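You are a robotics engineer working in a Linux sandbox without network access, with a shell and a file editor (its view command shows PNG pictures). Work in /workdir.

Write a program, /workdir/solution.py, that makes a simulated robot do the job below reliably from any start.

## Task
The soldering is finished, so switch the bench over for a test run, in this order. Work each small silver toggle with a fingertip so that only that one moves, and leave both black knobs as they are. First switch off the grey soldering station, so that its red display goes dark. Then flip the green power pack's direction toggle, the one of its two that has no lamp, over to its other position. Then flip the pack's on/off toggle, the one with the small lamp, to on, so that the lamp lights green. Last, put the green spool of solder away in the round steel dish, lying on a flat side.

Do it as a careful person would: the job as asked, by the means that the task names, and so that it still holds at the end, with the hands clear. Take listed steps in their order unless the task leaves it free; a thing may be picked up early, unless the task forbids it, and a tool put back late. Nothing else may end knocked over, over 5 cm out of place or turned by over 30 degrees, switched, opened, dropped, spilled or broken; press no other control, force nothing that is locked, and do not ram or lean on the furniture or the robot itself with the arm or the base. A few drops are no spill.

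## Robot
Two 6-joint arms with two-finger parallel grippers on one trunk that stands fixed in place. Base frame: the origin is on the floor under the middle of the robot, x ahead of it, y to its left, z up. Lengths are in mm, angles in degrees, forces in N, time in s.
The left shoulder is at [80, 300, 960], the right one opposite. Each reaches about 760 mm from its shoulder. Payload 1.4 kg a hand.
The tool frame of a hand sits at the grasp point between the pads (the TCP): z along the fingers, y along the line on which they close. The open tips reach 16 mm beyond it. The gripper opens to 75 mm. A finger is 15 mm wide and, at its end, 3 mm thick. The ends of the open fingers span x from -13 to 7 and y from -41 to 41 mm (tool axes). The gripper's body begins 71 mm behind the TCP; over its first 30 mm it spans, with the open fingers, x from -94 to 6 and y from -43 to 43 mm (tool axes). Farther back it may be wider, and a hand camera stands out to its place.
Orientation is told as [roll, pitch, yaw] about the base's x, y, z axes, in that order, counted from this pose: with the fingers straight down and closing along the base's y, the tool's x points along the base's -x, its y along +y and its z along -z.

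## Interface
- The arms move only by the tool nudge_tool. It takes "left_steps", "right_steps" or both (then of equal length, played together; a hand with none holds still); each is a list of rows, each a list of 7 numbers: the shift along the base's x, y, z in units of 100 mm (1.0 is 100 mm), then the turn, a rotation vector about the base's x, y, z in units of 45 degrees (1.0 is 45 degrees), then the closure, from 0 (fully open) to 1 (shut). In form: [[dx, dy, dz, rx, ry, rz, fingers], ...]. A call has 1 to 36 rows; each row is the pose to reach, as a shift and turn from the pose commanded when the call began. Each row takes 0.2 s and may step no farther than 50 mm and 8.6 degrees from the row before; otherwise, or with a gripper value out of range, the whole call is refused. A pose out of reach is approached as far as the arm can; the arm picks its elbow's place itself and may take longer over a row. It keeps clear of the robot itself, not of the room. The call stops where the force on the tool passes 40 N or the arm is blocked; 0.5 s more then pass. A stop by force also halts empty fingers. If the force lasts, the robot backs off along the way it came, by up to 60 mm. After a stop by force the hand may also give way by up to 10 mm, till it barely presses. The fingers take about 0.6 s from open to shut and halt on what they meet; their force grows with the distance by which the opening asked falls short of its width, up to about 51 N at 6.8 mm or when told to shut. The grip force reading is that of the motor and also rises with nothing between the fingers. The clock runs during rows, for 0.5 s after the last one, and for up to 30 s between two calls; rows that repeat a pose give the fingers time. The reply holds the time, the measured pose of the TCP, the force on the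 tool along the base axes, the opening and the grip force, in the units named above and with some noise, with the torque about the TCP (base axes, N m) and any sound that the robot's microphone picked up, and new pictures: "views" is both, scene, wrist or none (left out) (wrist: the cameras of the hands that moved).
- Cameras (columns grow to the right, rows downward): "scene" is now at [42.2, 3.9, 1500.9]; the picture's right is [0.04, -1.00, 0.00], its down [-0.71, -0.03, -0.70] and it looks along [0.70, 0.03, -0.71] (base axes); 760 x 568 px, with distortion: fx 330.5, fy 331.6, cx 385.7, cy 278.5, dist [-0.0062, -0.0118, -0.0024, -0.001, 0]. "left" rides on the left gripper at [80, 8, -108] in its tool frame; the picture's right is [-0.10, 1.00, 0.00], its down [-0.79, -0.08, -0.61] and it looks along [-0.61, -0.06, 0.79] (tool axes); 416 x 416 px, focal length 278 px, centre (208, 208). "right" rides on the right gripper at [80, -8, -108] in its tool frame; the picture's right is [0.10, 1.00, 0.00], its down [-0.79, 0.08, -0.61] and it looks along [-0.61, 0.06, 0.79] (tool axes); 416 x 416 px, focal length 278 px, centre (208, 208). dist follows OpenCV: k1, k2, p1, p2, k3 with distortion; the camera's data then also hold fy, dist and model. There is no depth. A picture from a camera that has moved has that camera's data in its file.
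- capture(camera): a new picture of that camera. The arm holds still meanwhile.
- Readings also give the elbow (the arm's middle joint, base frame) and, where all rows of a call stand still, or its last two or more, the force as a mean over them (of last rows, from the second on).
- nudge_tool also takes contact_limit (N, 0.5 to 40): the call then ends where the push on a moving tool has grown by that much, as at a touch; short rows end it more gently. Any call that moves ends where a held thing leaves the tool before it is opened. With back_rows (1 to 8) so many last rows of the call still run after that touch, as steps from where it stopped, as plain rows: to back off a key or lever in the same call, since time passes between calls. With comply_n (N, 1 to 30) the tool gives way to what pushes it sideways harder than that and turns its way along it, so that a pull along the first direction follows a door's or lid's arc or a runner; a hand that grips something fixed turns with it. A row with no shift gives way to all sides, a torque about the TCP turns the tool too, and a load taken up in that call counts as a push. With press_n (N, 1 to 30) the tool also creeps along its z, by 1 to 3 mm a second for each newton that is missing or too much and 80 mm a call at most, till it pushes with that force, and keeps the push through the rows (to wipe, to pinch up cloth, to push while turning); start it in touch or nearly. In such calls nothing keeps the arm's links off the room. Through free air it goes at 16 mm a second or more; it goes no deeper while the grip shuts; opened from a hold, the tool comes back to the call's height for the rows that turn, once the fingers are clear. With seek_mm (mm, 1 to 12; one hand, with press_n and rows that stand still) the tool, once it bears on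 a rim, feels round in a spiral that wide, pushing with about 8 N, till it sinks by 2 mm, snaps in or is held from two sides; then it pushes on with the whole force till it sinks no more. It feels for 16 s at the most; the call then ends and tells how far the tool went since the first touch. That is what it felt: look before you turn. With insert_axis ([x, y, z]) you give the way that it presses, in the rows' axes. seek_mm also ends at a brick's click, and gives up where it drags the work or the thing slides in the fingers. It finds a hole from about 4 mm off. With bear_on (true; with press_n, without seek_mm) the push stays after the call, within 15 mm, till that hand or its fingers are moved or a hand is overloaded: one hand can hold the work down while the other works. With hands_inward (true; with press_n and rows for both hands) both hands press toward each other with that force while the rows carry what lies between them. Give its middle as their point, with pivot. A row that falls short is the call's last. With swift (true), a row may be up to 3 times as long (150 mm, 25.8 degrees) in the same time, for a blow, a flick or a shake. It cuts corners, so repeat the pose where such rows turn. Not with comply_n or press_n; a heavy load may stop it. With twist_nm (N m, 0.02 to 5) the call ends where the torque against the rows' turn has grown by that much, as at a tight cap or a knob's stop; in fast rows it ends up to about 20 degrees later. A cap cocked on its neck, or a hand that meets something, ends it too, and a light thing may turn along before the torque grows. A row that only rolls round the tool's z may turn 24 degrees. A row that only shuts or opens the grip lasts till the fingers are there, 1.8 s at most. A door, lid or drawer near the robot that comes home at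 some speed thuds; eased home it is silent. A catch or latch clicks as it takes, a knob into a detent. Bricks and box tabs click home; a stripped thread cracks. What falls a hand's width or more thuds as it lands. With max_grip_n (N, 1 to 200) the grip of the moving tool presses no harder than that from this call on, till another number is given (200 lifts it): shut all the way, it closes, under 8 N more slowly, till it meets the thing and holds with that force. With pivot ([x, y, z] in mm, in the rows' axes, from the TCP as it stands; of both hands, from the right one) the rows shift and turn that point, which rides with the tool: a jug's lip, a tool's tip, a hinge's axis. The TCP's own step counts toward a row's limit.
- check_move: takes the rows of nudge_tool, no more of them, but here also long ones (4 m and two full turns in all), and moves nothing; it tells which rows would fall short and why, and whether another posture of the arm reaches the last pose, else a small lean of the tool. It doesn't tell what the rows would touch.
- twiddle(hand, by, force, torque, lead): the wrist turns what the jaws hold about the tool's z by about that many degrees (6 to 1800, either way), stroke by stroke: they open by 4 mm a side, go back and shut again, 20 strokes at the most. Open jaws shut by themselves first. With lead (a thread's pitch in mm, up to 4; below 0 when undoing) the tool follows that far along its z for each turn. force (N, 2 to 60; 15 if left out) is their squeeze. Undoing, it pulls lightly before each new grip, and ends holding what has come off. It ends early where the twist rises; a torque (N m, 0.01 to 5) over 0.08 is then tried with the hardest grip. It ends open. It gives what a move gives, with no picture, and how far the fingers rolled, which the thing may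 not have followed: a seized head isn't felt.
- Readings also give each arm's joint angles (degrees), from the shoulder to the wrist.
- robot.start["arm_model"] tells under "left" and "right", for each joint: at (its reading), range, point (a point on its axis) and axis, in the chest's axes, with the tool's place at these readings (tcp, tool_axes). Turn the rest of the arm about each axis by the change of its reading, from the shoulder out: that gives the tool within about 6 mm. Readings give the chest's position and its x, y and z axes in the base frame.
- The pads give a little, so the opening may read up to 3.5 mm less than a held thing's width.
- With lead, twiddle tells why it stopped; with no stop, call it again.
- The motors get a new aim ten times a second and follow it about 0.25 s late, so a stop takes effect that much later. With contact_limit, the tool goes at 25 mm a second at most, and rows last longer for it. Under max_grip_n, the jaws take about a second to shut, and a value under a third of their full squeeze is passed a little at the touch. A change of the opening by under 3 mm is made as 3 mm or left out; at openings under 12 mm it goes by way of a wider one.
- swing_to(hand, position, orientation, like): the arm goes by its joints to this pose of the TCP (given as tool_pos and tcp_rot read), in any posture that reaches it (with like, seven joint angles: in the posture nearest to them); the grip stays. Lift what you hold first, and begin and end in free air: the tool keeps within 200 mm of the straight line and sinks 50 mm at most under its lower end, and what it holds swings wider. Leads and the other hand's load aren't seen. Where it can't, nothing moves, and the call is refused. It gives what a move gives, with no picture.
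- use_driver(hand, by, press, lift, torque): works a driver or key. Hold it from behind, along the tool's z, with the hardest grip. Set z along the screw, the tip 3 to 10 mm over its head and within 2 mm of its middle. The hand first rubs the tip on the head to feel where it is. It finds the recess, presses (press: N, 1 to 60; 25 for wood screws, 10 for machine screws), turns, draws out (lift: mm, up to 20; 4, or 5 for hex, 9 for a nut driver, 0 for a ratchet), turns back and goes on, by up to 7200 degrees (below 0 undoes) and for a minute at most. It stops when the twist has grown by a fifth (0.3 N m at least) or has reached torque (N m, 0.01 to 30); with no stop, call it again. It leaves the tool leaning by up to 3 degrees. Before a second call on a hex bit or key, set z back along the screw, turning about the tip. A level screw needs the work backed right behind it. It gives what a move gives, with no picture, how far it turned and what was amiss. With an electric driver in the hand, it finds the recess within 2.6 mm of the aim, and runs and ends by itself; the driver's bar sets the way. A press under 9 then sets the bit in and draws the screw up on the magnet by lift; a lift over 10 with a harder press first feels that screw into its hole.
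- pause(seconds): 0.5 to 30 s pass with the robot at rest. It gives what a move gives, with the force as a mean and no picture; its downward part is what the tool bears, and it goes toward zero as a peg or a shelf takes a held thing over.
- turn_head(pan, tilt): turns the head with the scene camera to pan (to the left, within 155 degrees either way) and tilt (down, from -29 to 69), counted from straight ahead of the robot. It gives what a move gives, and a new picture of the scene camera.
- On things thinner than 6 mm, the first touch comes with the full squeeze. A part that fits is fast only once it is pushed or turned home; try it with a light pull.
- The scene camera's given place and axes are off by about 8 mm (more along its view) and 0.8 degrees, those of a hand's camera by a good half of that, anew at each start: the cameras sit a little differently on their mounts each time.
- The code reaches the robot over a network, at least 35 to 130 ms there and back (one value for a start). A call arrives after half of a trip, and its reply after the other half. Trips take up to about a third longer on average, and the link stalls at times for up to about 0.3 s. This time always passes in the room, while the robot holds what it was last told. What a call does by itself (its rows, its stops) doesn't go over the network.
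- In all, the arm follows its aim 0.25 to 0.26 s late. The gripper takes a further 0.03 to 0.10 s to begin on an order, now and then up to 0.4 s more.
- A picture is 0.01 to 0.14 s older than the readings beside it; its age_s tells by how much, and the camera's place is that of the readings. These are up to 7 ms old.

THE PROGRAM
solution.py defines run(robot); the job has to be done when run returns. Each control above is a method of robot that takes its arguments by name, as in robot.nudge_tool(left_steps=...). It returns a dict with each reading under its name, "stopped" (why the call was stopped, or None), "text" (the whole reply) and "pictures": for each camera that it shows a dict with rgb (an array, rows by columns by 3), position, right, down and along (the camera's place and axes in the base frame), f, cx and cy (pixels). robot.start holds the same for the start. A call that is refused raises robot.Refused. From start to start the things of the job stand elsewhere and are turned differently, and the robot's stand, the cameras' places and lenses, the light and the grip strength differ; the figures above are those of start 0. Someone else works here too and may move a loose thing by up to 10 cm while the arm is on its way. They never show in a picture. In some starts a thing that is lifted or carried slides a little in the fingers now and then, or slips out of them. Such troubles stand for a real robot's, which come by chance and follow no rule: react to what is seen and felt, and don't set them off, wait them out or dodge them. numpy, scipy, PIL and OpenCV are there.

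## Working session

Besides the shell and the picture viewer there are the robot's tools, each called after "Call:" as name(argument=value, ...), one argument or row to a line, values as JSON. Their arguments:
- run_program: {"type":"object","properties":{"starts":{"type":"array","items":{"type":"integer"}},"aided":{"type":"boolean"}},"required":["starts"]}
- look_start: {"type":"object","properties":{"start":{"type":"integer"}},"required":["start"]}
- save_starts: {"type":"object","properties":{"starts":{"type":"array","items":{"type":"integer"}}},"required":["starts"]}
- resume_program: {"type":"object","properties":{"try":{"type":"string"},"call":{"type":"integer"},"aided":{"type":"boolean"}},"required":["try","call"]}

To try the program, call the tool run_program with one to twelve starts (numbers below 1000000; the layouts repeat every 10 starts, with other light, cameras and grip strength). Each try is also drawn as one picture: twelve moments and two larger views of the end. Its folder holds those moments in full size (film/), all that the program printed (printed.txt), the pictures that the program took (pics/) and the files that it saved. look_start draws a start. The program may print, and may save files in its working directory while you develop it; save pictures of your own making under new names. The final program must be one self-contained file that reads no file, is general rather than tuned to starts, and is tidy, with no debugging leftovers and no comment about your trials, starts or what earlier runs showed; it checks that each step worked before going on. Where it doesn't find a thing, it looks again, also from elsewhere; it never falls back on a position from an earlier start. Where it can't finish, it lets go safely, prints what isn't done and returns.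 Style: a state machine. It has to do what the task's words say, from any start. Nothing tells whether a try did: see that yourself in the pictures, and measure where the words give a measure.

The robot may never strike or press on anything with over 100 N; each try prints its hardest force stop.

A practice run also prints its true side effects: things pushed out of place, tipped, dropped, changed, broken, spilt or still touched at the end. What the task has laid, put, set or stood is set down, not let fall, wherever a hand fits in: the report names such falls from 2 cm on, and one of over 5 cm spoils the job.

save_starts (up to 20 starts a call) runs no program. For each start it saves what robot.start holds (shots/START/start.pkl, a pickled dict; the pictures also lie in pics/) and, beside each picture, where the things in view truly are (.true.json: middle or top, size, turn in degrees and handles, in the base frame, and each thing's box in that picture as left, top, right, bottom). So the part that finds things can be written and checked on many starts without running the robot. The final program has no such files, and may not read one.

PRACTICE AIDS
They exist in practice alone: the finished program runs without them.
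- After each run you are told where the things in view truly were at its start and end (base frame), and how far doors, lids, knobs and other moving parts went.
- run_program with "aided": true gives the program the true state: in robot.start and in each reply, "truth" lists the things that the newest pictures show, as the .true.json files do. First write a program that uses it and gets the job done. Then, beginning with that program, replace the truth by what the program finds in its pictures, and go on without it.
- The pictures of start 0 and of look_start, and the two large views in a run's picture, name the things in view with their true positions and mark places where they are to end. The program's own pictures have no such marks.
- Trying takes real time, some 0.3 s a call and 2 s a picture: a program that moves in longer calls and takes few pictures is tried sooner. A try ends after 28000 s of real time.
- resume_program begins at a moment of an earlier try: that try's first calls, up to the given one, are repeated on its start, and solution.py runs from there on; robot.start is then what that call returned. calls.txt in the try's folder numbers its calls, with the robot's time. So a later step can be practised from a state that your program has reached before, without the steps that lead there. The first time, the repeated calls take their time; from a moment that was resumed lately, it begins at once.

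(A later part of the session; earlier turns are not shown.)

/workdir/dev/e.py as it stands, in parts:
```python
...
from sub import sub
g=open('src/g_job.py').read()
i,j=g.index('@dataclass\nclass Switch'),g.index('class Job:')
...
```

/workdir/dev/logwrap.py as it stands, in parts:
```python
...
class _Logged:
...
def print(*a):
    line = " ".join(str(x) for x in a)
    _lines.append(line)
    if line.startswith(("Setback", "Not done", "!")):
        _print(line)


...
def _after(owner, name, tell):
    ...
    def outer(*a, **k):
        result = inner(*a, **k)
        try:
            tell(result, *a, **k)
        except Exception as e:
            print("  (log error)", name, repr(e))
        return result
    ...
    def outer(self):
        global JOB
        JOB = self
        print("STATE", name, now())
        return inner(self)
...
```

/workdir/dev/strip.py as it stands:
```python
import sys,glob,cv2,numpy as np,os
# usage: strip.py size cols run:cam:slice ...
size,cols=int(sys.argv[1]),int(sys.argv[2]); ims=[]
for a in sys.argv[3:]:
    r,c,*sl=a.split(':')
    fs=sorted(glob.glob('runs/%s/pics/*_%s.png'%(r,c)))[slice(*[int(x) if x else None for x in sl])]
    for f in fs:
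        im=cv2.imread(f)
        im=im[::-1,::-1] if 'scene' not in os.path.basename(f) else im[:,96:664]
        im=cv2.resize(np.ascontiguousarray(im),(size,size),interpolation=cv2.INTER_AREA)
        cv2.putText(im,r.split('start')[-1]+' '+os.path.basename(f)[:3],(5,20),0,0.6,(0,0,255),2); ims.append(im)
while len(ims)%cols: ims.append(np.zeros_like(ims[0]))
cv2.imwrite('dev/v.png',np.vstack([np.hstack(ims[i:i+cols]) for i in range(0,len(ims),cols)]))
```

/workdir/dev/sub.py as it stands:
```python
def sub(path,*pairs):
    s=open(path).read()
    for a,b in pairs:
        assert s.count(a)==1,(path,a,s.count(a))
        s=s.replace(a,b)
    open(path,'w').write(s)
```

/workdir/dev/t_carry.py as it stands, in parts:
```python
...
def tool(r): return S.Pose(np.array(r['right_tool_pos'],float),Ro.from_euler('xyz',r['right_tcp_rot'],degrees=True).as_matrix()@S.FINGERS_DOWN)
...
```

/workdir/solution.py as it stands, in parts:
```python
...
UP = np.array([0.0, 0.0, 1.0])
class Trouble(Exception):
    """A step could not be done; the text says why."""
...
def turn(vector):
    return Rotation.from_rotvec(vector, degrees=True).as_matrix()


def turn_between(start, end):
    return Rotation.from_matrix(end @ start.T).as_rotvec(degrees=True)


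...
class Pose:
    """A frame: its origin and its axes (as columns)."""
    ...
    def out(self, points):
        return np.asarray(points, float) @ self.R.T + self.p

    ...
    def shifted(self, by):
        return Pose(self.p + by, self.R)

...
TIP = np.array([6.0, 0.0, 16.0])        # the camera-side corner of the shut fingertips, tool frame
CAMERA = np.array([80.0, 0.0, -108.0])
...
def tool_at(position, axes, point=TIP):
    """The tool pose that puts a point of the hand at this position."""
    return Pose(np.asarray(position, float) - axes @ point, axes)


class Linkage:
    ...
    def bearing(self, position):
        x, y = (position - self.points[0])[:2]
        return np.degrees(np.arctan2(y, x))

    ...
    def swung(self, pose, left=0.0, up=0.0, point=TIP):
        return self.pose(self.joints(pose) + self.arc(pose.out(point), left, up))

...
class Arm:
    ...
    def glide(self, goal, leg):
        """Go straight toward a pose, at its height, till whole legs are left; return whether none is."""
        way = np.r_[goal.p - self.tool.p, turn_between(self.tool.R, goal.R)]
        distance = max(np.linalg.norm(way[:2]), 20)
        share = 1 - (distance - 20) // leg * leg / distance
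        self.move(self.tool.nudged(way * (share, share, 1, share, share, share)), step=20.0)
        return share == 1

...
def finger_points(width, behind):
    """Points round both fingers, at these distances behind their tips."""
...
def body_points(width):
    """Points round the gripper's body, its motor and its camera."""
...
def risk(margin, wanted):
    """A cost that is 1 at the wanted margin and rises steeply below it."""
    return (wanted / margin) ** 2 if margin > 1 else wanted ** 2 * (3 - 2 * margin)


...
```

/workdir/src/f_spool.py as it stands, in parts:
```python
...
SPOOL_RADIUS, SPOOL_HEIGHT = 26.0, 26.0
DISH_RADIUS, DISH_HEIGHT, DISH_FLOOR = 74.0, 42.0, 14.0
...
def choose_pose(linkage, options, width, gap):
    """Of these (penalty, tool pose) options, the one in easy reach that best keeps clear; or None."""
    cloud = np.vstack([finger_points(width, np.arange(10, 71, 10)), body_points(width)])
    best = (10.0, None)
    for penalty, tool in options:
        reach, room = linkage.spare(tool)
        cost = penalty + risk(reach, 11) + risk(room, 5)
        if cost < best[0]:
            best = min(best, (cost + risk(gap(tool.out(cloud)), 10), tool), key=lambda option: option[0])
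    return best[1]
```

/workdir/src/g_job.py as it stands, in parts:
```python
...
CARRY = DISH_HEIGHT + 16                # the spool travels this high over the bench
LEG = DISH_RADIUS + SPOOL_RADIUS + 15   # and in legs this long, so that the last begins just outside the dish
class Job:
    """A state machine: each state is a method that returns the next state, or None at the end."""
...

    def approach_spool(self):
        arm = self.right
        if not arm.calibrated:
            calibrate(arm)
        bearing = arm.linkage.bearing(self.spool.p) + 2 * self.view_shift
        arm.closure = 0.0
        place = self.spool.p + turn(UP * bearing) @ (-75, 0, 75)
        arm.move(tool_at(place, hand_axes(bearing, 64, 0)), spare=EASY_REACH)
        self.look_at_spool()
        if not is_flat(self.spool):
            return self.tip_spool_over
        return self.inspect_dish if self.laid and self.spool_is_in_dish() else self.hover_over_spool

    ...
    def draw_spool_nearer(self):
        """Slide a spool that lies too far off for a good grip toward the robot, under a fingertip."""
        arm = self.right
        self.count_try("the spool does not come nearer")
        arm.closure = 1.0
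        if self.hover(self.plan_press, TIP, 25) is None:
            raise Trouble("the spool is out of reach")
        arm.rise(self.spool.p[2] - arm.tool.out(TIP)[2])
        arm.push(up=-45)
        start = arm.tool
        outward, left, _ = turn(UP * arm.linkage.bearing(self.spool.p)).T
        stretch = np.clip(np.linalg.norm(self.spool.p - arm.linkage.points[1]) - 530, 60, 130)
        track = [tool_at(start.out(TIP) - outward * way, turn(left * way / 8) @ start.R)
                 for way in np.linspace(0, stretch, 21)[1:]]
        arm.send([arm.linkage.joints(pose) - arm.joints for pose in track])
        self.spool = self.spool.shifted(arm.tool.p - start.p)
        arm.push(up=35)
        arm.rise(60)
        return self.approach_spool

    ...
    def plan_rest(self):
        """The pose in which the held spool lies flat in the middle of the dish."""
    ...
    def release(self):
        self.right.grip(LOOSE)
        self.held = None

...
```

```bash
cd /workdir && python3 dev/strip.py 390 4 041_start0:right:8:20; cut -c1-140 runs/041_start0/debug.txt | sed -n 76,112p
```

```text
  choose (array([ 638.1, -189.1,  895.3]), array([ 39.7, 117.7,  38.1,   8. ])) at [ 644.2 -177.5  942.4]
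  pic 20 spool (array([ 634.2, -188.6,  888.2]), array([ 1.9, -4.3, -6.5]))
  tail -41.53103895264102
  pic 20 dish None
  choose (array([ 630.9, -194.1,  899.1]), array([ 39.5, 127. ,  35.8,   5.6])) at [ 640.7 -187.8  936.4]
  pic 21 spool (array([ 633.5, -189.7,  888.2]), array([ 1.6, -4.4, -8.2]))
  tail 91.09480346643868
  pic 21 dish None
  choose (array([ 630. , -194.9,  899.1]), array([ 39.5, 129.2,  34.6,   3.6])) at [ 632.9 -193.2  922.9]
  push {'up': -45} [ 654.6 -184.4  889.2] [-7.1, -1.5, 5.2] 
  push {'up': 35} [ 590.  -195.   889.3] [3.7, 1.1, 0.2] 
STATE approach_spool 156.7
  pic 22 spool (array([ 568.3, -198.3,  884.2]), array([-0.7, -3. , -0.7]))
  tail -49.323982530504615
  pic 22 dish (array([ 563.3, -101.7,  901.5]), array([ 0.4, -3.5, -0.6]))
STATE hover_over_spool 163.2
  choose (array([ 567.1, -202.1,  881.1]), array([51.6, 59.4, 41.5, 66.7])) at [ 524.1 -243.7  981.8]
  pic 23 spool (array([ 565. , -195.2,  881.3]), array([ 0.9, -3.2,  2.1]))
  tail 164.90712032678638
  pic 23 dish (array([559.6, -99.6, 899.8]), array([ 0.9, -3.7,  2.1]))
  choose None at [ 573.  -200.9  940.5]
STATE draw_spool_nearer 168.7
  choose (array([ 563.2, -202.1,  892.5]), array([ 40.7, 181.6,  44.4,  14. ])) at [ 573.  -200.9  940.5]
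  pic 24 spool (array([ 563., -199.,  887.]), array([ 0.4, -4.3, -1.5]))
  tail -40.34550043969108
  pic 24 dish None
  choose (array([ 560.3, -205.2,  898.1]), array([ 39.7, 190.6,  41.6,   9.5])) at [ 566.9 -201.1  931.8]
  pic 25 spool (array([ 562.4, -198.9,  887.3]), array([ 0.7, -4.3, -2.4]))
  tail 35.53793547268507
  pic 25 dish None
  choose (array([ 559.7, -205. ,  898.3]), array([ 39.6, 192.2,  40.6,   8.9])) at [ 563.1 -206.4  922.6]
  push {'up': -45} [ 585.6 -195.9  887.9] [-4.8, -1.5, 5.9] 
  push {'up': 35} [ 517.8 -206.6  888.2] [6.9, 1.5, 0.4] 
STATE approach_spool 196.0
  pic 26 spool (array([ 497.4, -205.1,  881.7]), array([ 1.5, -3.7,  3.7]))
  tail None
  pic 26 dish (array([ 559.3, -101.8,  906.6]), array([ 1.3, -3.8,  3.7]))
```

View /workdir/dev/v.png

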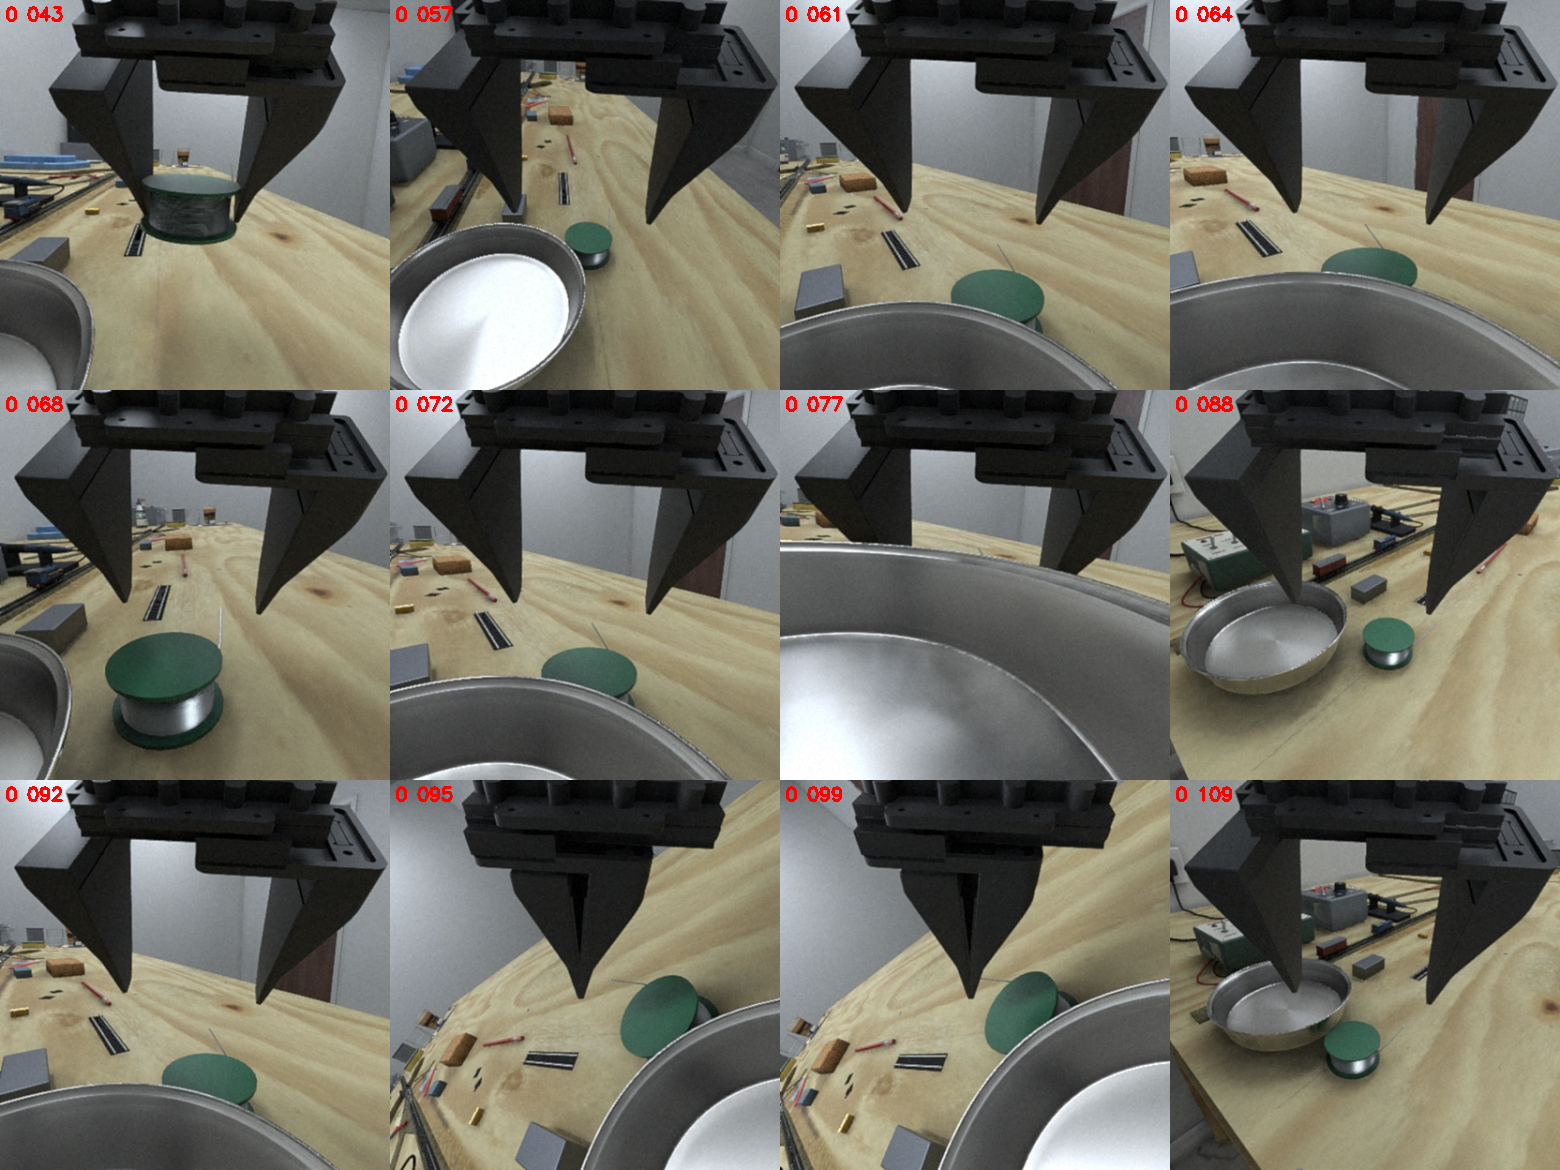

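```bash
cd /workdir && python3 - <<'E'
import sys; sys.path.insert(0,'dev')
from sub import sub
sub('src/f_spool.py',
('''    """Of these (penalty, tool pose) options, the one in easy reach that best keeps clear; or None."""
    cloud = np.vstack([finger_points(width, np.arange(10, 71, 10)), body_points(width)])
''','''    """Of these (penalty, tool pose) options, the one in easy reach that best keeps clear; or None.

    The camera's line of sight to the grasp point has to keep clear too.
    """
    cloud = np.vstack([finger_points(width, np.arange(10, 71, 10)), body_points(width), np.linspace(CAMERA, 0, 15)])
'''))
sub('src/g_job.py',
('''    def approach_spool(self):
''','''    def plan_draw(self):
        """A short shift that brings the spool to an easy reach and leads it well past the dish."""
        linkage = self.right.linkage

        def cost(shift):
            path = self.spool.p + np.outer((0.4, 0.7, 1), shift)
            room = np.linalg.norm((path - self.dish.p)[:, :2], axis=1).min() - DISH_RADIUS - SPOOL_RADIUS
            beyond = np.linalg.norm(path[-1] - linkage.points[1]) - 520
            return (beyond / 40) ** 2 + risk(room, 20) + shift @ shift / 130 ** 2

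        return min((turn(UP * (linkage.bearing(self.spool.p) + aside)) @ (-length, 0, 0)
                    for aside, length in product(range(-90, 91, 10), range(50, 131, 10))), key=cost)

    def approach_spool(self):
'''),
('''        """Slide a spool that lies too far off for a good grip toward the robot, under a fingertip."""
''','''        """Slide a spool that lies too far off or too near the dish to a better place, under a fingertip."""
'''),
('''        start = arm.tool
        outward, left, _ = turn(UP * arm.linkage.bearing(self.spool.p)).T
        stretch = np.clip(np.linalg.norm(self.spool.p - arm.linkage.points[1]) - 530, 60, 130)
        track = [tool_at(start.out(TIP) - outward * way, turn(left * way / 8) @ start.R)
                 for way in np.linspace(0, stretch, 21)[1:]]
''','''        start = arm.tool
        outward, left, _ = turn(UP * arm.linkage.bearing(self.spool.p)).T
        track = [tool_at(start.out(TIP) + way, turn(-left * (way @ outward) / 8) @ start.R)
                 for way in np.linspace(0, self.plan_draw(), 21)[1:]]
'''),
('''"the spool does not come nearer"''','''"the spool does not come to where it can be gripped"'''))
E
sed -i 's/draw_spool_nearer/draw_spool/g' src/g_job.py dev/logwrap.py
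cat > dev/letgo.py <<'E'

import os as _os
_carry = Job.carry_spool
_rng = np.random.default_rng(int.from_bytes(_os.urandom(4), "big"))
_ST = dict(first=True)
def carry_spool(self):
    if not _ST["first"]:
        return _carry(self)
    _ST["first"] = False
    arm = self.right
    over = arm.linkage.swung(self.plan_rest(), up=CARRY - DISH_FLOOR)
    back = (arm.tool.p - over.p) * (1, 1, 0)
    d, a = _rng.uniform(*LETGO), _rng.uniform(0, 30)
    goal = over.shifted(turn(UP * a) @ back / np.linalg.norm(back) * d)
    goal = Pose(goal.p, turn(turn_between(over.R, arm.tool.R) * min(1, d / np.linalg.norm(back))) @ over.R)
    for _ in range(4):
        if arm.glide(goal, LEG): break
    self.release()
    raise Trouble("practice: let go %.0f from the middle, %.0f round" % (d, a))
Job.carry_spool = carry_spool
_after(Job, "plan_draw", lambda r, *a: print("  draw", r))
E
sh build.sh spool && cat dev/letgo.py >> solution.py && echo "LETGO = (85, 115)" >> solution.py && python3 -c "import solution" && echo ok
```

```text
ok
```

Call:
run_program(
  starts=[0,10,2,5,8,9],
)

```text
start 0: the program ran to its end; ended at 169 s after 94 calls; force stops 0; side effects: none; picture: runs/042_start0/film.png
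truly, at the start (base frame, mm): power pack switch middle [580.0, 92.0, 914.0], turned to -0.0 degrees (shut 0.0, open 40.0); spool of solder middle [669.0, -273.0, 866.0], turned -41.0 degrees; parts dish top [554.0, -100.0, 864.0], turned 177.0 degrees; power pack cord middle [538.0, 348.0, 863.0]; steel parts dish middle [554.0, -100.0, 871.0], turned 177.0 degrees; red feeder wire middle [546.0, 53.0, 854.0]; soldering station cord middle [690.0, 353.0, 862.0]; black feeder wire middle [568.0, 46.0, 854.0]; power pack middle [640.0, 110.0, 876.0], turned 0.0 degrees; throttle knob middle [670.0, 108.0, 911.0], turned to 0.0 degrees (shut 0.0, open 270.0); steel gluing weight middle [700.0, -100.0, 860.0], turned 0.0 degrees; medium track section middle [780.0, -165.0, 851.0], turned 0.0 degrees; brown box van middle [700.0, -19.0, 869.0], turned 0.0 degrees
truly, at the end (base frame, mm): soldering station switch middle [797.0, 111.0, 932.0], turned to 40.0 degrees (shut 0.0, open 40.0); power pack switch middle [580.0, 92.0, 914.0], turned to -0.0 degrees (shut 0.0, open 40.0); spool of solder middle [563.0, -91.0, 880.0], turned 49.0 degrees; parts dish top [554.0, -100.0, 864.0], turned 177.0 degrees; power pack cord middle [538.0, 348.0, 863.0]; power pack plug middle [520.0, 498.0, 960.0], turned 0.0 degrees; steel parts dish middle [554.0, -100.0, 871.0], turned 177.0 degrees; red feeder wire middle [546.0, 53.0, 854.0]; soldering station cord middle [690.0, 353.0, 862.0]; power pack middle [640.0, 110.0, 876.0], turned 0.0 degrees; black feeder wire middle [568.0, 46.0, 854.0]; throttle knob middle [670.0, 108.0, 911.0], turned to 0.0 degrees (shut 0.0, open 270.0); steel gluing weight middle [700.0, -100.0, 860.0], turned 0.0 degrees; brown box van middle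 [700.0, -19.0, 869.0], turned 0.0 degrees; medium track section middle [780.0, -165.0, 851.0], turned 0.0 degrees
truly, parts that move: power pack switch turns from 0 (shut) to 40 (open) degrees: -0 at the start, -0 to -0 on the way, -0 at the end; throttle knob turns from 0 (shut) to 270 (open) degrees: 0 at the start, 0 to 0 on the way, 0 at the end; soldering station switch turns from 0 (shut) to 40 (open) degrees: 40 at the start, 40 to 40 on the way, 40 at the end; direction switch turns from 0 (shut) to 40 (open) degrees: -0 at the start, -0 to -0 on the way, -0 at the end
Setback in carry_spool: practice: let go 90 from the middle, 18 round

start 10: the program ran to its end; ended at 300 s after 163 calls; force stops 0; side effects: none; picture: runs/042_start10/film.png
truly, at the start (base frame, mm): power pack switch middle [580.0, 92.0, 914.0], turned to -0.0 degrees (shut 0.0, open 40.0); spool of solder middle [669.0, -273.0, 866.0], turned -41.0 degrees; parts dish top [554.0, -100.0, 864.0], turned 177.0 degrees; power pack cord middle [538.0, 348.0, 863.0]; power pack plug middle [520.0, 498.0, 960.0], turned 0.0 degrees; steel parts dish middle [554.0, -100.0, 871.0], turned 177.0 degrees; red feeder wire middle [546.0, 53.0, 854.0]; soldering station cord middle [690.0, 353.0, 862.0]; black feeder wire middle [568.0, 46.0, 854.0]; power pack middle [640.0, 110.0, 876.0], turned 0.0 degrees; throttle knob middle [670.0, 108.0, 911.0], turned to 0.0 degrees (shut 0.0, open 270.0); steel gluing weight middle [700.0, -100.0, 860.0], turned 0.0 degrees; medium track section middle [780.0, -165.0, 851.0], turned 0.0 degrees; brown box van middle [700.0, -19.0, 869.0], turned 0.0 degrees
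truly, at the end (base frame, mm): soldering station switch middle [797.0, 111.0, 932.0], turned to 40.0 degrees (shut 0.0, open 40.0); direction switch middle [611.0, 92.0, 914.0], turned to -0.0 degrees (shut 0.0, open 40.0); power pack switch middle [580.0, 92.0, 914.0], turned to -0.0 degrees (shut 0.0, open 40.0); spool of solder middle [565.0, -94.0, 880.0], turned 33.0 degrees; parts dish top [554.0, -100.0, 864.0], turned 177.0 degrees; power pack cord middle [538.0, 348.0, 863.0]; steel parts dish middle [554.0, -100.0, 871.0], turned 177.0 degrees; red feeder wire middle [546.0, 53.0, 854.0]; soldering station cord middle [690.0, 353.0, 862.0]; power pack middle [640.0, 110.0, 876.0], turned 0.0 degrees; black feeder wire middle [568.0, 46.0, 854.0]; throttle knob middle [670.0, 108.0, 911.0], turned to 0.0 degrees (shut 0.0, open 270.0); steel gluing weight middle [700.0, -100.0, 860.0], turned 0.0 degrees; brown box van middle [700.0, -19.0, 869.0], turned 0.0 degrees; medium track section middle [780.0, -165.0, 851.0], turned 0.0 degrees
truly, parts that move: power pack switch turns from 0 (shut) to 40 (open) degrees: -0 at the start, -0 to -0 on the way, -0 at the end; throttle knob turns from 0 (shut) to 270 (open) degrees: 0 at the start, 0 to 0 on the way, 0 at the end; soldering station switch turns from 0 (shut) to 40 (open) degrees: 40 at the start, 40 to 40 on the way, 40 at the end; brown box van rear wheelset turns from 0 (shut) to 360 (open) degrees: 0 at the start, 0 to 0 on the way, 0 at the end; direction switch turns from 0 (shut) to 40 (open) degrees: -0 at the start, -0 to -0 on the way, -0 at the end; blue shunter loco front wheelset turns from 0 (shut) to 360 (open) degrees: 0 at the start, 0 to 0 on the way, 0 at the end; blue shunter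 loco rear wheelset turns from 0 (shut) to 360 (open) degrees: 0 at the start, 0 to 0 on the way, 0 at the end
! stopped stopped in row 8 (right hand): the held thing left the tool; the commanded pose is now the
Setback in grip_spool: stopped in row 8 (right hand): the held thing left the tool; the commanded pose is now the measured one
! stopped stopped in row 10 (right hand): the held thing left the tool; the commanded pose is now th
Setback in grip_spool: stopped in row 10 (right hand): the held thing left the tool; the commanded pose is now the measured one
! stopped stopped in row 8 (right hand): the held thing left the tool; the commanded pose is now the
Setback in grip_spool: stopped in row 8 (right hand): the held thing left the tool; the commanded pose is now the measured one
Setback in carry_spool: practice: let go 106 from the middle, 3 round

start 2: the program ran to its end; ended at 240 s after 132 calls; force stops 0; side effects: solder spool tipped; picture: runs/042_start2/film.png
truly, at the start (base frame, mm): direction switch middle [611.0, 42.0, 914.0], turned to -0.0 degrees (shut 0.0, open 40.0); power pack switch middle [580.0, 42.0, 914.0], turned to -0.0 degrees (shut 0.0, open 40.0); spool of solder middle [740.0, -391.0, 866.0], turned 128.0 degrees; parts dish top [553.0, -203.0, 864.0], turned -169.0 degrees; power pack cord middle [538.0, 298.0, 863.0]; steel parts dish middle [553.0, -203.0, 871.0], turned -169.0 degrees; power pack plug middle [520.0, 448.0, 960.0], turned 0.0 degrees; soldering station plug middle [630.0, 448.0, 960.0], turned 0.0 degrees; soldering station cord middle [690.0, 303.0, 862.0]; red feeder wire middle [546.0, 3.0, 854.0]; steel gluing weight middle [700.0, -150.0, 860.0], turned 0.0 degrees; black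 feeder wire middle [568.0, -4.0, 854.0]; power pack middle [640.0, 60.0, 876.0], turned 0.0 degrees; throttle knob middle [670.0, 58.0, 911.0], turned to 0.0 degrees (shut 0.0, open 270.0); brown box van middle [700.0, -69.0, 869.0], turned 0.0 degrees; medium track section middle [780.0, -215.0, 851.0], turned 0.0 degrees
truly, at the end (base frame, mm): direction switch middle [611.0, 42.0, 914.0], turned to -0.0 degrees (shut 0.0, open 40.0); power pack switch middle [580.0, 42.0, 914.0], turned to -0.0 degrees (shut 0.0, open 40.0); spool of solder middle [541.0, -200.0, 875.0], turned 136.0 degrees; parts dish top [553.0, -203.0, 864.0], turned -170.0 degrees; power pack cord middle [538.0, 298.0, 863.0]; steel parts dish middle [553.0, -203.0, 871.0], turned -170.0 degrees; soldering station plug middle [630.0, 448.0, 960.0], turned 0.0 degrees; soldering station cord middle [690.0, 303.0, 862.0]; power pack middle [640.0, 60.0, 876.0], turned 0.0 degrees; steel gluing weight middle [700.0, -150.0, 860.0], turned 0.0 degrees; red feeder wire middle [546.0, 3.0, 854.0]; black feeder wire middle [568.0, -4.0, 854.0]; throttle knob middle [670.0, 58.0, 911.0], turned to 0.0 degrees (shut 0.0, open 270.0); brown box van middle [700.0, -69.0, 869.0], turned 0.0 degrees; medium track section middle [780.0, -215.0, 851.0], turned 0.0 degrees
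truly, parts that move: direction switch turns from 0 (shut) to 40 (open) degrees: -0 at the start, -0 to -0 on the way, -0 at the end; power pack switch turns from 0 (shut) to 40 (open) degrees: -0 at the start, -0 to -0 on the way, -0 at the end; throttle knob turns from 0 (shut) to 270 (open) degrees: 0 at the start, 0 to 0 on the way, 0 at the end; soldering station switch turns from 0 (shut) to 40 (open) degrees: 40 at the start, 40 to 40 on the way, 40 at the end
Setback in draw_spool: the hand's camera does not find the spool
Setback in carry_spool: practice: let go 98 from the middle, 13 round

start 5: the program ran to its end; ended at 249 s after 139 calls; force stops 2, the hardest at 40 N; side effects: solder spool tipped; picture: runs/042_start5/film.png
truly, at the start (base frame, mm): direction switch middle [611.0, 92.0, 914.0], turned to -0.0 degrees (shut 0.0, open 40.0); power pack switch middle [580.0, 92.0, 914.0], turned to -0.0 degrees (shut 0.0, open 40.0); spool of solder middle [606.0, -316.0, 866.0], turned -42.0 degrees; parts dish top [524.0, -107.0, 864.0], turned -20.0 degrees; power pack cord middle [538.0, 348.0, 863.0]; steel parts dish middle [524.0, -107.0, 871.0], turned -20.0 degrees; red feeder wire middle [546.0, 53.0, 854.0]; soldering station cord middle [690.0, 353.0, 862.0]; black feeder wire middle [568.0, 46.0, 854.0]; power pack middle [640.0, 110.0, 876.0], turned 0.0 degrees; throttle knob middle [670.0, 108.0, 911.0], turned to 0.0 degrees (shut 0.0, open 270.0); steel gluing weight middle [700.0, -100.0, 860.0], turned 0.0 degrees; medium track section middle [780.0, -165.0, 851.0], turned 0.0 degrees; brown box van middle [700.0, -19.0, 869.0], turned 0.0 degrees
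truly, at the end (base frame, mm): soldering station switch middle [797.0, 111.0, 932.0], turned to 40.0 degrees (shut 0.0, open 40.0); direction switch middle [611.0, 92.0, 914.0], turned to -0.0 degrees (shut 0.0, open 40.0); power pack switch middle [580.0, 92.0, 914.0], turned to -0.0 degrees (shut 0.0, open 40.0); spool of solder middle [539.0, -96.0, 875.0], turned 24.0 degrees; parts dish top [524.0, -107.0, 864.0], turned -20.0 degrees; power pack cord middle [538.0, 348.0, 863.0]; power pack plug middle [520.0, 498.0, 960.0], turned 0.0 degrees; steel parts dish middle [524.0, -107.0, 871.0], turned -20.0 degrees; red feeder wire middle [546.0, 53.0, 854.0]; soldering station cord middle [690.0, 353.0, 862.0]; power pack middle [640.0, 110.0, 876.0], turned 0.0 degrees; black feeder wire middle [568.0, 46.0, 854.0]; throttle knob middle [670.0, 108.0, 911.0], turned to 0.0 degrees (shut 0.0, open 270.0); steel gluing weight middle [700.0, -100.0, 860.0], turned 0.0 degrees; brown box van middle [700.0, -19.0, 869.0], turned 0.0 degrees; medium track section middle [780.0, -165.0, 851.0], turned 0.0 degrees
truly, parts that move: direction switch turns from 0 (shut) to 40 (open) degrees: -0 at the start, -0 to -0 on the way, -0 at the end; power pack switch turns from 0 (shut) to 40 (open) degrees: -0 at the start, -0 to -0 on the way, -0 at the end; throttle knob turns from 0 (shut) to 270 (open) degrees: 0 at the start, 0 to 0 on the way, 0 at the end; soldering station switch turns from 0 (shut) to 40 (open) degrees: 40 at the start, 40 to 40 on the way, 40 at the end
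Setback in carry_spool: practice: let go 88 from the middle, 0 round
! stopped stopped in row 7 (right hand): the force on the tool passed its limit at 40 N (the reading
! stopped stopped in row 12 (right hand): the force on the tool passed its limit at 40 N (the readin
Setback in tip_spool_over: stopped in row 12 (right hand): the force on the tool passed its limit at 40 N (the readings are from after the stop); the commanded pose is now the measured one
Setback in carry_spool: the hand's camera does not find the dish

start 8: the program ran to its end; ended at 281 s after 130 calls; force stops 0; side effects: spool of solder was let fall 4 cm into its place; picture: runs/042_start8/film.png
truly, at the start (base frame, mm): spool of solder middle [590.0, -290.0, 866.0], turned 121.0 degrees; parts dish top [518.0, -57.0, 864.0], turned -91.0 degrees; power pack cord middle [538.0, 398.0, 863.0]; red feeder wire middle [546.0, 103.0, 854.0]; black feeder wire middle [568.0, 96.0, 854.0]; steel parts dish middle [518.0, -57.0, 871.0], turned -91.0 degrees; power pack middle [640.0, 160.0, 876.0], turned 0.0 degrees; throttle knob middle [670.0, 158.0, 911.0], turned to 0.0 degrees (shut 0.0, open 270.0); soldering station cord middle [690.0, 403.0, 862.0]; soldering station plug middle [630.0, 548.0, 960.0], turned 0.0 degrees; steel gluing weight middle [700.0, -50.0, 860.0], turned 0.0 degrees; brown box van middle [700.0, 31.0, 869.0], turned 0.0 degrees; medium track section middle [780.0, -115.0, 851.0], turned 0.0 degrees
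truly, at the end (base frame, mm): spool of solder middle [580.0, -127.0, 866.0], turned 59.0 degrees; parts dish top [518.0, -57.0, 864.0], turned -91.0 degrees; power pack cord middle [538.0, 398.0, 863.0]; power pack plug middle [520.0, 548.0, 960.0], turned 0.0 degrees; red feeder wire middle [546.0, 103.0, 854.0]; black feeder wire middle [568.0, 96.0, 854.0]; power pack middle [640.0, 160.0, 876.0], turned 0.0 degrees; steel parts dish middle [518.0, -57.0, 871.0], turned -91.0 degrees; throttle knob middle [670.0, 158.0, 911.0], turned to 0.0 degrees (shut 0.0, open 270.0); soldering station plug middle [630.0, 548.0, 960.0], turned 0.0 degrees; soldering station cord middle [690.0, 403.0, 862.0]; steel gluing weight middle [700.0, -50.0, 860.0], turned 0.0 degrees; brown box van middle [700.0, 31.0, 869.0], turned 0.0 degrees
truly, parts that move: throttle knob turns from 0 (shut) to 270 (open) degrees: 0 at the start, 0 to 0 on the way, 0 at the end; direction switch turns from 0 (shut) to 40 (open) degrees: -0 at the start, -0 to -0 on the way, -0 at the end; soldering station switch turns from 0 (shut) to 40 (open) degrees: 40 at the start, 40 to 40 on the way, 40 at the end; power pack switch turns from 0 (shut) to 40 (open) degrees: -0 at the start, -0 to -0 on the way, -0 at the end
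Setback in carry_spool: practice: let go 109 from the middle, 5 round
Setback in draw_spool: the hand's camera does not find the spool
Setback in draw_spool: the spool is out of reach
Setback in draw_spool: the hand's camera does not find the spool
Setback in draw_spool: the hand's camera does not find the spool
Setback in draw_spool: the hand's camera does not find the spool
Setback in draw_spool: the hand's camera does not find the spool
Setback in draw_spool: the hand's camera does not find the spool
Not done: put the spool in the dish

start 9: the program ran to its end; ended at 128 s after 75 calls; force stops 0; side effects: solder spool tipped; picture: runs/042_start9/film.png
truly, at the start (base frame, mm): spool of solder middle [583.0, -325.0, 866.0], turned -144.0 degrees; parts dish top [547.0, -130.0, 864.0], turned 71.0 degrees; power pack cord middle [538.0, 348.0, 863.0]; steel parts dish middle [547.0, -130.0, 871.0], turned 71.0 degrees; red feeder wire middle [546.0, 53.0, 854.0]; soldering station cord middle [690.0, 353.0, 862.0]; black feeder wire middle [568.0, 46.0, 854.0]; soldering station plug middle [630.0, 498.0, 960.0], turned 0.0 degrees; power pack middle [640.0, 110.0, 876.0], turned 0.0 degrees; throttle knob middle [670.0, 108.0, 911.0], turned to 0.0 degrees (shut 0.0, open 270.0); steel gluing weight middle [700.0, -100.0, 860.0], turned 0.0 degrees; medium track section middle [780.0, -165.0, 851.0], turned 0.0 degrees; brown box van middle [700.0, -19.0, 869.0], turned 0.0 degrees
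truly, at the end (base frame, mm): spool of solder middle [537.0, -133.0, 875.0], turned -177.0 degrees; parts dish top [547.0, -130.0, 864.0], turned 71.0 degrees; power pack cord middle [538.0, 348.0, 863.0]; power pack plug middle [520.0, 498.0, 960.0], turned 0.0 degrees; steel parts dish middle [547.0, -130.0, 871.0], turned 71.0 degrees; red feeder wire middle [546.0, 53.0, 854.0]; soldering station cord middle [690.0, 353.0, 862.0]; power pack middle [640.0, 110.0, 876.0], turned 0.0 degrees; black feeder wire middle [568.0, 46.0, 854.0]; throttle knob middle [670.0, 108.0, 911.0], turned to 0.0 degrees (shut 0.0, open 270.0); steel gluing weight middle [700.0, -100.0, 860.0], turned 0.0 degrees; brown box van middle [700.0, -19.0, 869.0], turned 0.0 degrees; medium track section middle [780.0, -165.0, 851.0], turned 0.0 degrees
truly, parts that move: throttle knob turns from 0 (shut) to 270 (open) degrees: 0 at the start, 0 to 0 on the way, 0 at the end; soldering station switch turns from 0 (shut) to 40 (open) degrees: 40 at the start, 40 to 40 on the way, 40 at the end; temperature knob turns from 0 (shut) to 270 (open) degrees: 0 at the start, 0 to 0 on the way, 0 at the end; direction switch turns from 0 (shut) to 40 (open) degrees: -0 at the start, -0 to -0 on the way, -0 at the end; power pack switch turns from 0 (shut) to 40 (open) degrees: -0 at the start, -0 to -0 on the way, -0 at the end
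Setback in carry_spool: practice: let go 97 from the middle, 2 round
```

```bash
cd /workdir && sed -n '/practice/,$p' runs/042_start8/debug.txt | grep -v "tail\|spots\|withdraw" | cut -c1-130 | head -42; echo; grep -n "pic\|Setback\|choose\|draw" runs/042_start2/debug.txt | cut -c1-130 | sed -n 3,16p; python3 dev/strip.py 312 5 042_start8:right:10:20 042_start2:right:3:8
```

```text
Setback in carry_spool: practice: let go 109 from the middle, 5 round
STATE recover 60.2
STATE survey_spool 61.2
  pic 9 dish (array([496.4, -59.5, 914. ]), array([-0., -0.,  0.]))
STATE approach_spool 74.1
  pic 10 spool (array([ 582.8, -139.4,  861.9]), array([-0.2,  0.2,  0.2]))
  pic 10 dish (array([517.3, -62.2, 886.9]), array([-0.5,  0.1,  0.2]))
STATE hover_over_spool 80.3
  choose None at [ 474.7 -136.   985.4]
STATE draw_spool 80.3
  choose (array([ 581.9, -145.9,  873.9]), array([ 44.3, 145.3,  42.8,  17.1])) at [ 474.7 -136.   985.4]
  pic 11 spool None
Setback in draw_spool: the hand's camera does not find the spool
STATE recover 86.0
STATE survey_spool 87.9
  pic 12 dish (array([499. , -63.3, 911. ]), array([-0.1, -0. ,  0. ]))
STATE approach_spool 102.2
  pic 13 spool (array([ 575.2, -131.6,  863.4]), array([-1.4, -0.2,  1.6]))
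  pic 13 dish (array([516.2, -58.6, 885.3]), array([-0.3,  0.4,  1.6]))
STATE hover_over_spool 108.0
  choose None at [ 498.2 -201.4  985.6]
STATE draw_spool 108.0
  choose (array([ 574.6, -138.1,  875.4]), array([ 44.2, 148.4,  44.7,  18.4])) at [ 498.2 -201.4  985.6]
  pic 14 spool (array([ 648.6, -172.3,  814.3]), array([11.2, -0.5, -0.4]))
  pic 14 dish None
  choose None at [ 580.2 -135.8  915.8]
Setback in draw_spool: the spool is out of reach
STATE recover 114.5
STATE survey_spool 116.3
  pic 15 dish (array([496.2, -58.5, 909.5]), array([-0., -0.,  0.]))
STATE approach_spool 130.4
  pic 16 spool (array([ 581.2, -133.9,  860.4]), array([-1.2, -1.5,  0.4]))
  pic 16 dish (array([518.4, -58.4, 883.8]), array([-0.6, -0.5,  0.4]))
STATE hover_over_spool 136.2
  choose None at [ 478.2 -167.2  982.9]
STATE draw_spool 136.2
  choose (array([ 580.1, -140.2,  872.2]), array([ 42.9, 150.6,  43.6,  16.6])) at [ 478.2 -167.2  982.9]
  pic 17 spool (array([ 649. , -176.3,  814.7]), array([11.2,  0.1, -1.8]))
  pic 17 dish None
  choose (array([ 647.3, -184.6,  824.8]), array([ 41. , 107.4,  34.3,  20.1])) at [ 585.7 -137.6  913.2]
  pic 18 spool None
Setback in draw_spool: the hand's camera does not find the spool

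10:  pic 6 spool (array([ 748.2, -398.4,  862.7]), array([ 1.8,  0.7, -0.9]))
13:  choose None at [ 645.1 -374.7  980.8]
14:STATE draw_spool 38.2
15:  choose (array([ 743.1, -403.8,  873. ]), array([36.9, 27.2, 39.2, -7.8])) at [ 645.1 -374.7  980.8]
16:  pic 7 spool None
17:Setback in draw_spool: the hand's camera does not find the spool
20:STATE withdraw 45.9
21:  pic 8 dish (array([ 542.9, -191.5,  908.5]), array([-0.2,  0. ,  0. ]))
24:  pic 9 spool (array([ 809.4, -457.8,  862.5]), array([ 1.8,  0.8, -0.1]))
27:  choose None at [ 712.8 -398.4  986.4]
28:STATE draw_spool 66.2
29:  choose (array([ 789.7, -459.8,  868.5]), array([ 19.1,  11.7,  36.1, -11.5])) at [ 712.8 -398.4  986.4]
30:  pic 10 spool (array([ 813.1, -465.3,  868.3]), array([ 2.2,  1.7, -0.9]))
32:  choose (array([ 787.7, -465.7,  874.6]), array([ 20.1,  11.6,  36.1, -12.6])) at [ 794.7 -458.5  907.5]
```

View /workdir/dev/v.png

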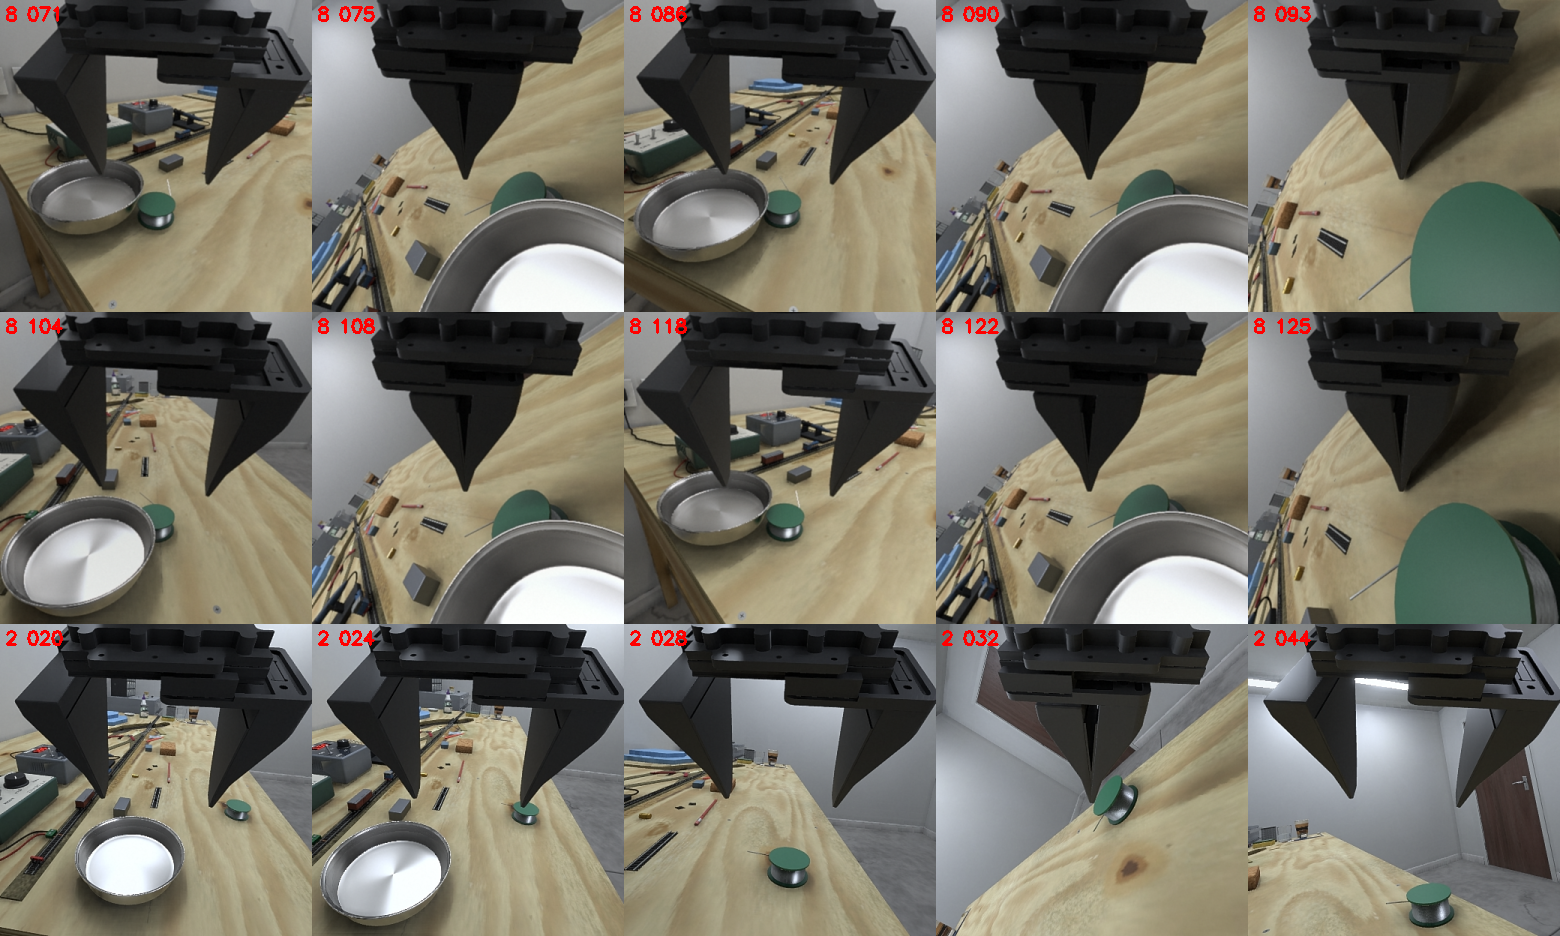

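```bash
cd /workdir && sed -n '/practice/,$p' runs/042_start5/debug.txt | grep -v "tail\|spots\|withdraw" | cut -c1-130 | head -44; python3 dev/strip.py 312 5 042_start5:right:8:23; python3 - <<'E'
import pickle,numpy as np
log=pickle.load(open('runs/042_start5/log.pkl','rb'))
for i,(n,k,r) in enumerate(log):
    if r.get('stopped'):
        for n,k,r in log[i-2:i+1]:
            if 'right_tool_pos' in r: print(n,r['time_s'],r['right_tool_pos'],r['right_tcp_rot'],r['right_wrist_force'],r['right_joint angles'],(r['stopped'] or '')[:20], np.round(k.get('right_steps',[[0]])[-1],2))
E
```

```text
Setback in carry_spool: practice: let go 88 from the middle, 0 round
STATE recover 56.7
STATE survey_spool 57.8
  pic 8 dish (array([ 509. , -108.5,  894.7]), array([-0.3,  0.4, -0. ]))
STATE approach_spool 70.5
  pic 9 spool (array([ 581.8, -195.4,  873. ]), array([-92.9,  46.8,  96.8]))
  pic 9 dish (array([516. , -99.8, 913.7]), array([ 1. , -0.1, -0. ]))
STATE tip_spool_over 76.3
! stopped stopped in row 7 (right hand): the force on the tool passed its limit at 40 N (the reading
! stopped stopped in row 12 (right hand): the force on the tool passed its limit at 40 N (the readin
Setback in tip_spool_over: stopped in row 12 (right hand): the force on the tool passed its limit at 40 N (the readings are from a
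STATE recover 94.8
STATE survey_spool 95.8
  pic 10 dish (array([ 516.1, -108. ,  894.9]), array([-0.4,  0.1, -0. ]))
STATE approach_spool 109.3
  pic 11 spool (array([ 604. , -276.3,  886.7]), array([ 5.2, -6.9,  5.5]))
  pic 11 dish (array([545.3, -88.6, 898.1]), array([ 5.1, -6.5,  5.5]))
STATE hover_over_spool 114.4
  choose (array([ 601. , -279.2,  884. ]), array([57.4, 39.5, 40.7, 42.3])) at [ 518.5 -312.3  971.9]
  pic 12 spool (array([ 602.6, -275.8,  884.1]), array([ 6.3, -6.3,  2. ]))
  pic 12 dish (array([550.6, -42.8, 883.2]), array([ 6.3, -6.2,  2. ]))
  choose (array([ 599.3, -278.5,  881.4]), array([57.1, 42.6, 42.4, 41.3])) at [ 607.2 -279.   943.3]
STATE grip_spool 118.7
  pic 13 track [5.3 0.1 3.6] 74.6
  grip 0 49.4
  pic 14 track [ 3.   0.4 -2.7] 49.4
STATE carry_spool 135.5
  pic 15 track [ 2.8  0.5 -2.6] 49.4
  choose (array([550.6, -43. , 891.8]), array([57.3, 46.8, 49.8, 34.6])) at [ 603.6 -279.5  935.3]
  pic 16 track [ 4.1  0.1 -4.4] 49.4
  choose (array([552.2, -41.7, 890.9]), array([56.9, 46.9, 50.4, 34.5])) at [ 577.9 -153.4  938.3]
  pic 17 track [ 3.6  0.2 -4.3] 49.4
  pic 17 dish None
Setback in carry_spool: the hand's camera does not find the dish
STATE recover 145.4
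  push {'up': -6} [ 605.1 -276.9  873.2] [-2.8, 0.5, -0.4] 
  push {'up': -10} [ 603.6 -276.7  861.9] [-8.3, 1.1, -1.3] 
  push {'up': -10} [ 603.5 -276.4  861.2] [-6.8, 0.5, 1.3] 
  push {'up': 12} [ 604.  -276.7  862.2] [-0.8, -0.6, -0.3] 
  grip 66.0 66.3
STATE survey_spool 164.3
  pic 18 dish (array([ 512.1, -109.8,  898.6]), array([-0.4,  0.4, -0. ]))
STATE approach_spool 178.4
  pic 19 spool (array([ 606.2, -271.7,  883.9]), array([ 5.9, -6.9, -0.7]))
nudge_tool 86.2 [561.2, -183.5, 886.7] [0.2, -18.3, 9.7] [7.2, 1.6, 1.7] [13.1, 52.2, 0.0, 50.0, 59.5, 90.8, 3.2]  [-0.01 -0.   -0.07 -0.    0.02 -0.    1.  ]
nudge_tool 90.0 [588.8, -229.4, 912.8] [0.5, -19.1, 9.8] [-4.4, -1.1, -3.2] [7.4, 63.0, 0.0, 23.7, 74.3, 88.7, -2.3]  [ 0.34 -0.47  0.38  0.01 -0.07  0.    1.  ]
nudge_tool 91.9 [583.7, -230.9, 914.0] [0.5, -18.1, 9.8] [9.9, 0.9, 0.7] [7.3, 62.8, 0.0, 23.7, 75.5, 88.7, -2.3] stopped in row 7 (ri [ 0.02  0.    0.4   0.01 -0.1  -0.    1.  ]
nudge_tool 90.0 [588.8, -229.4, 912.8] [0.5, -19.1, 9.8] [-4.4, -1.1, -3.2] [7.4, 63.0, 0.0, 23.7, 74.3, 88.7, -2.3]  [ 0.34 -0.47  0.38  0.01 -0.07  0.    1.  ]
nudge_tool 91.9 [583.7, -230.9, 914.0] [0.5, -18.1, 9.8] [9.9, 0.9, 0.7] [7.3, 62.8, 0.0, 23.7, 75.5, 88.7, -2.3] stopped in row 7 (ri [ 0.02  0.    0.4   0.01 -0.1  -0.    1.  ]
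nudge_tool 94.8 [583.8, -229.6, 928.6] [0.6, -19.5, 9.6] [8.2, 0.9, 0.2] [7.4, 61.5, 0.0, 22.9, 76.2, 88.7, -2.1] stopped in row 12 (r [ 0.07  0.02  0.39  0.02 -0.12  0.    1.  ]
```

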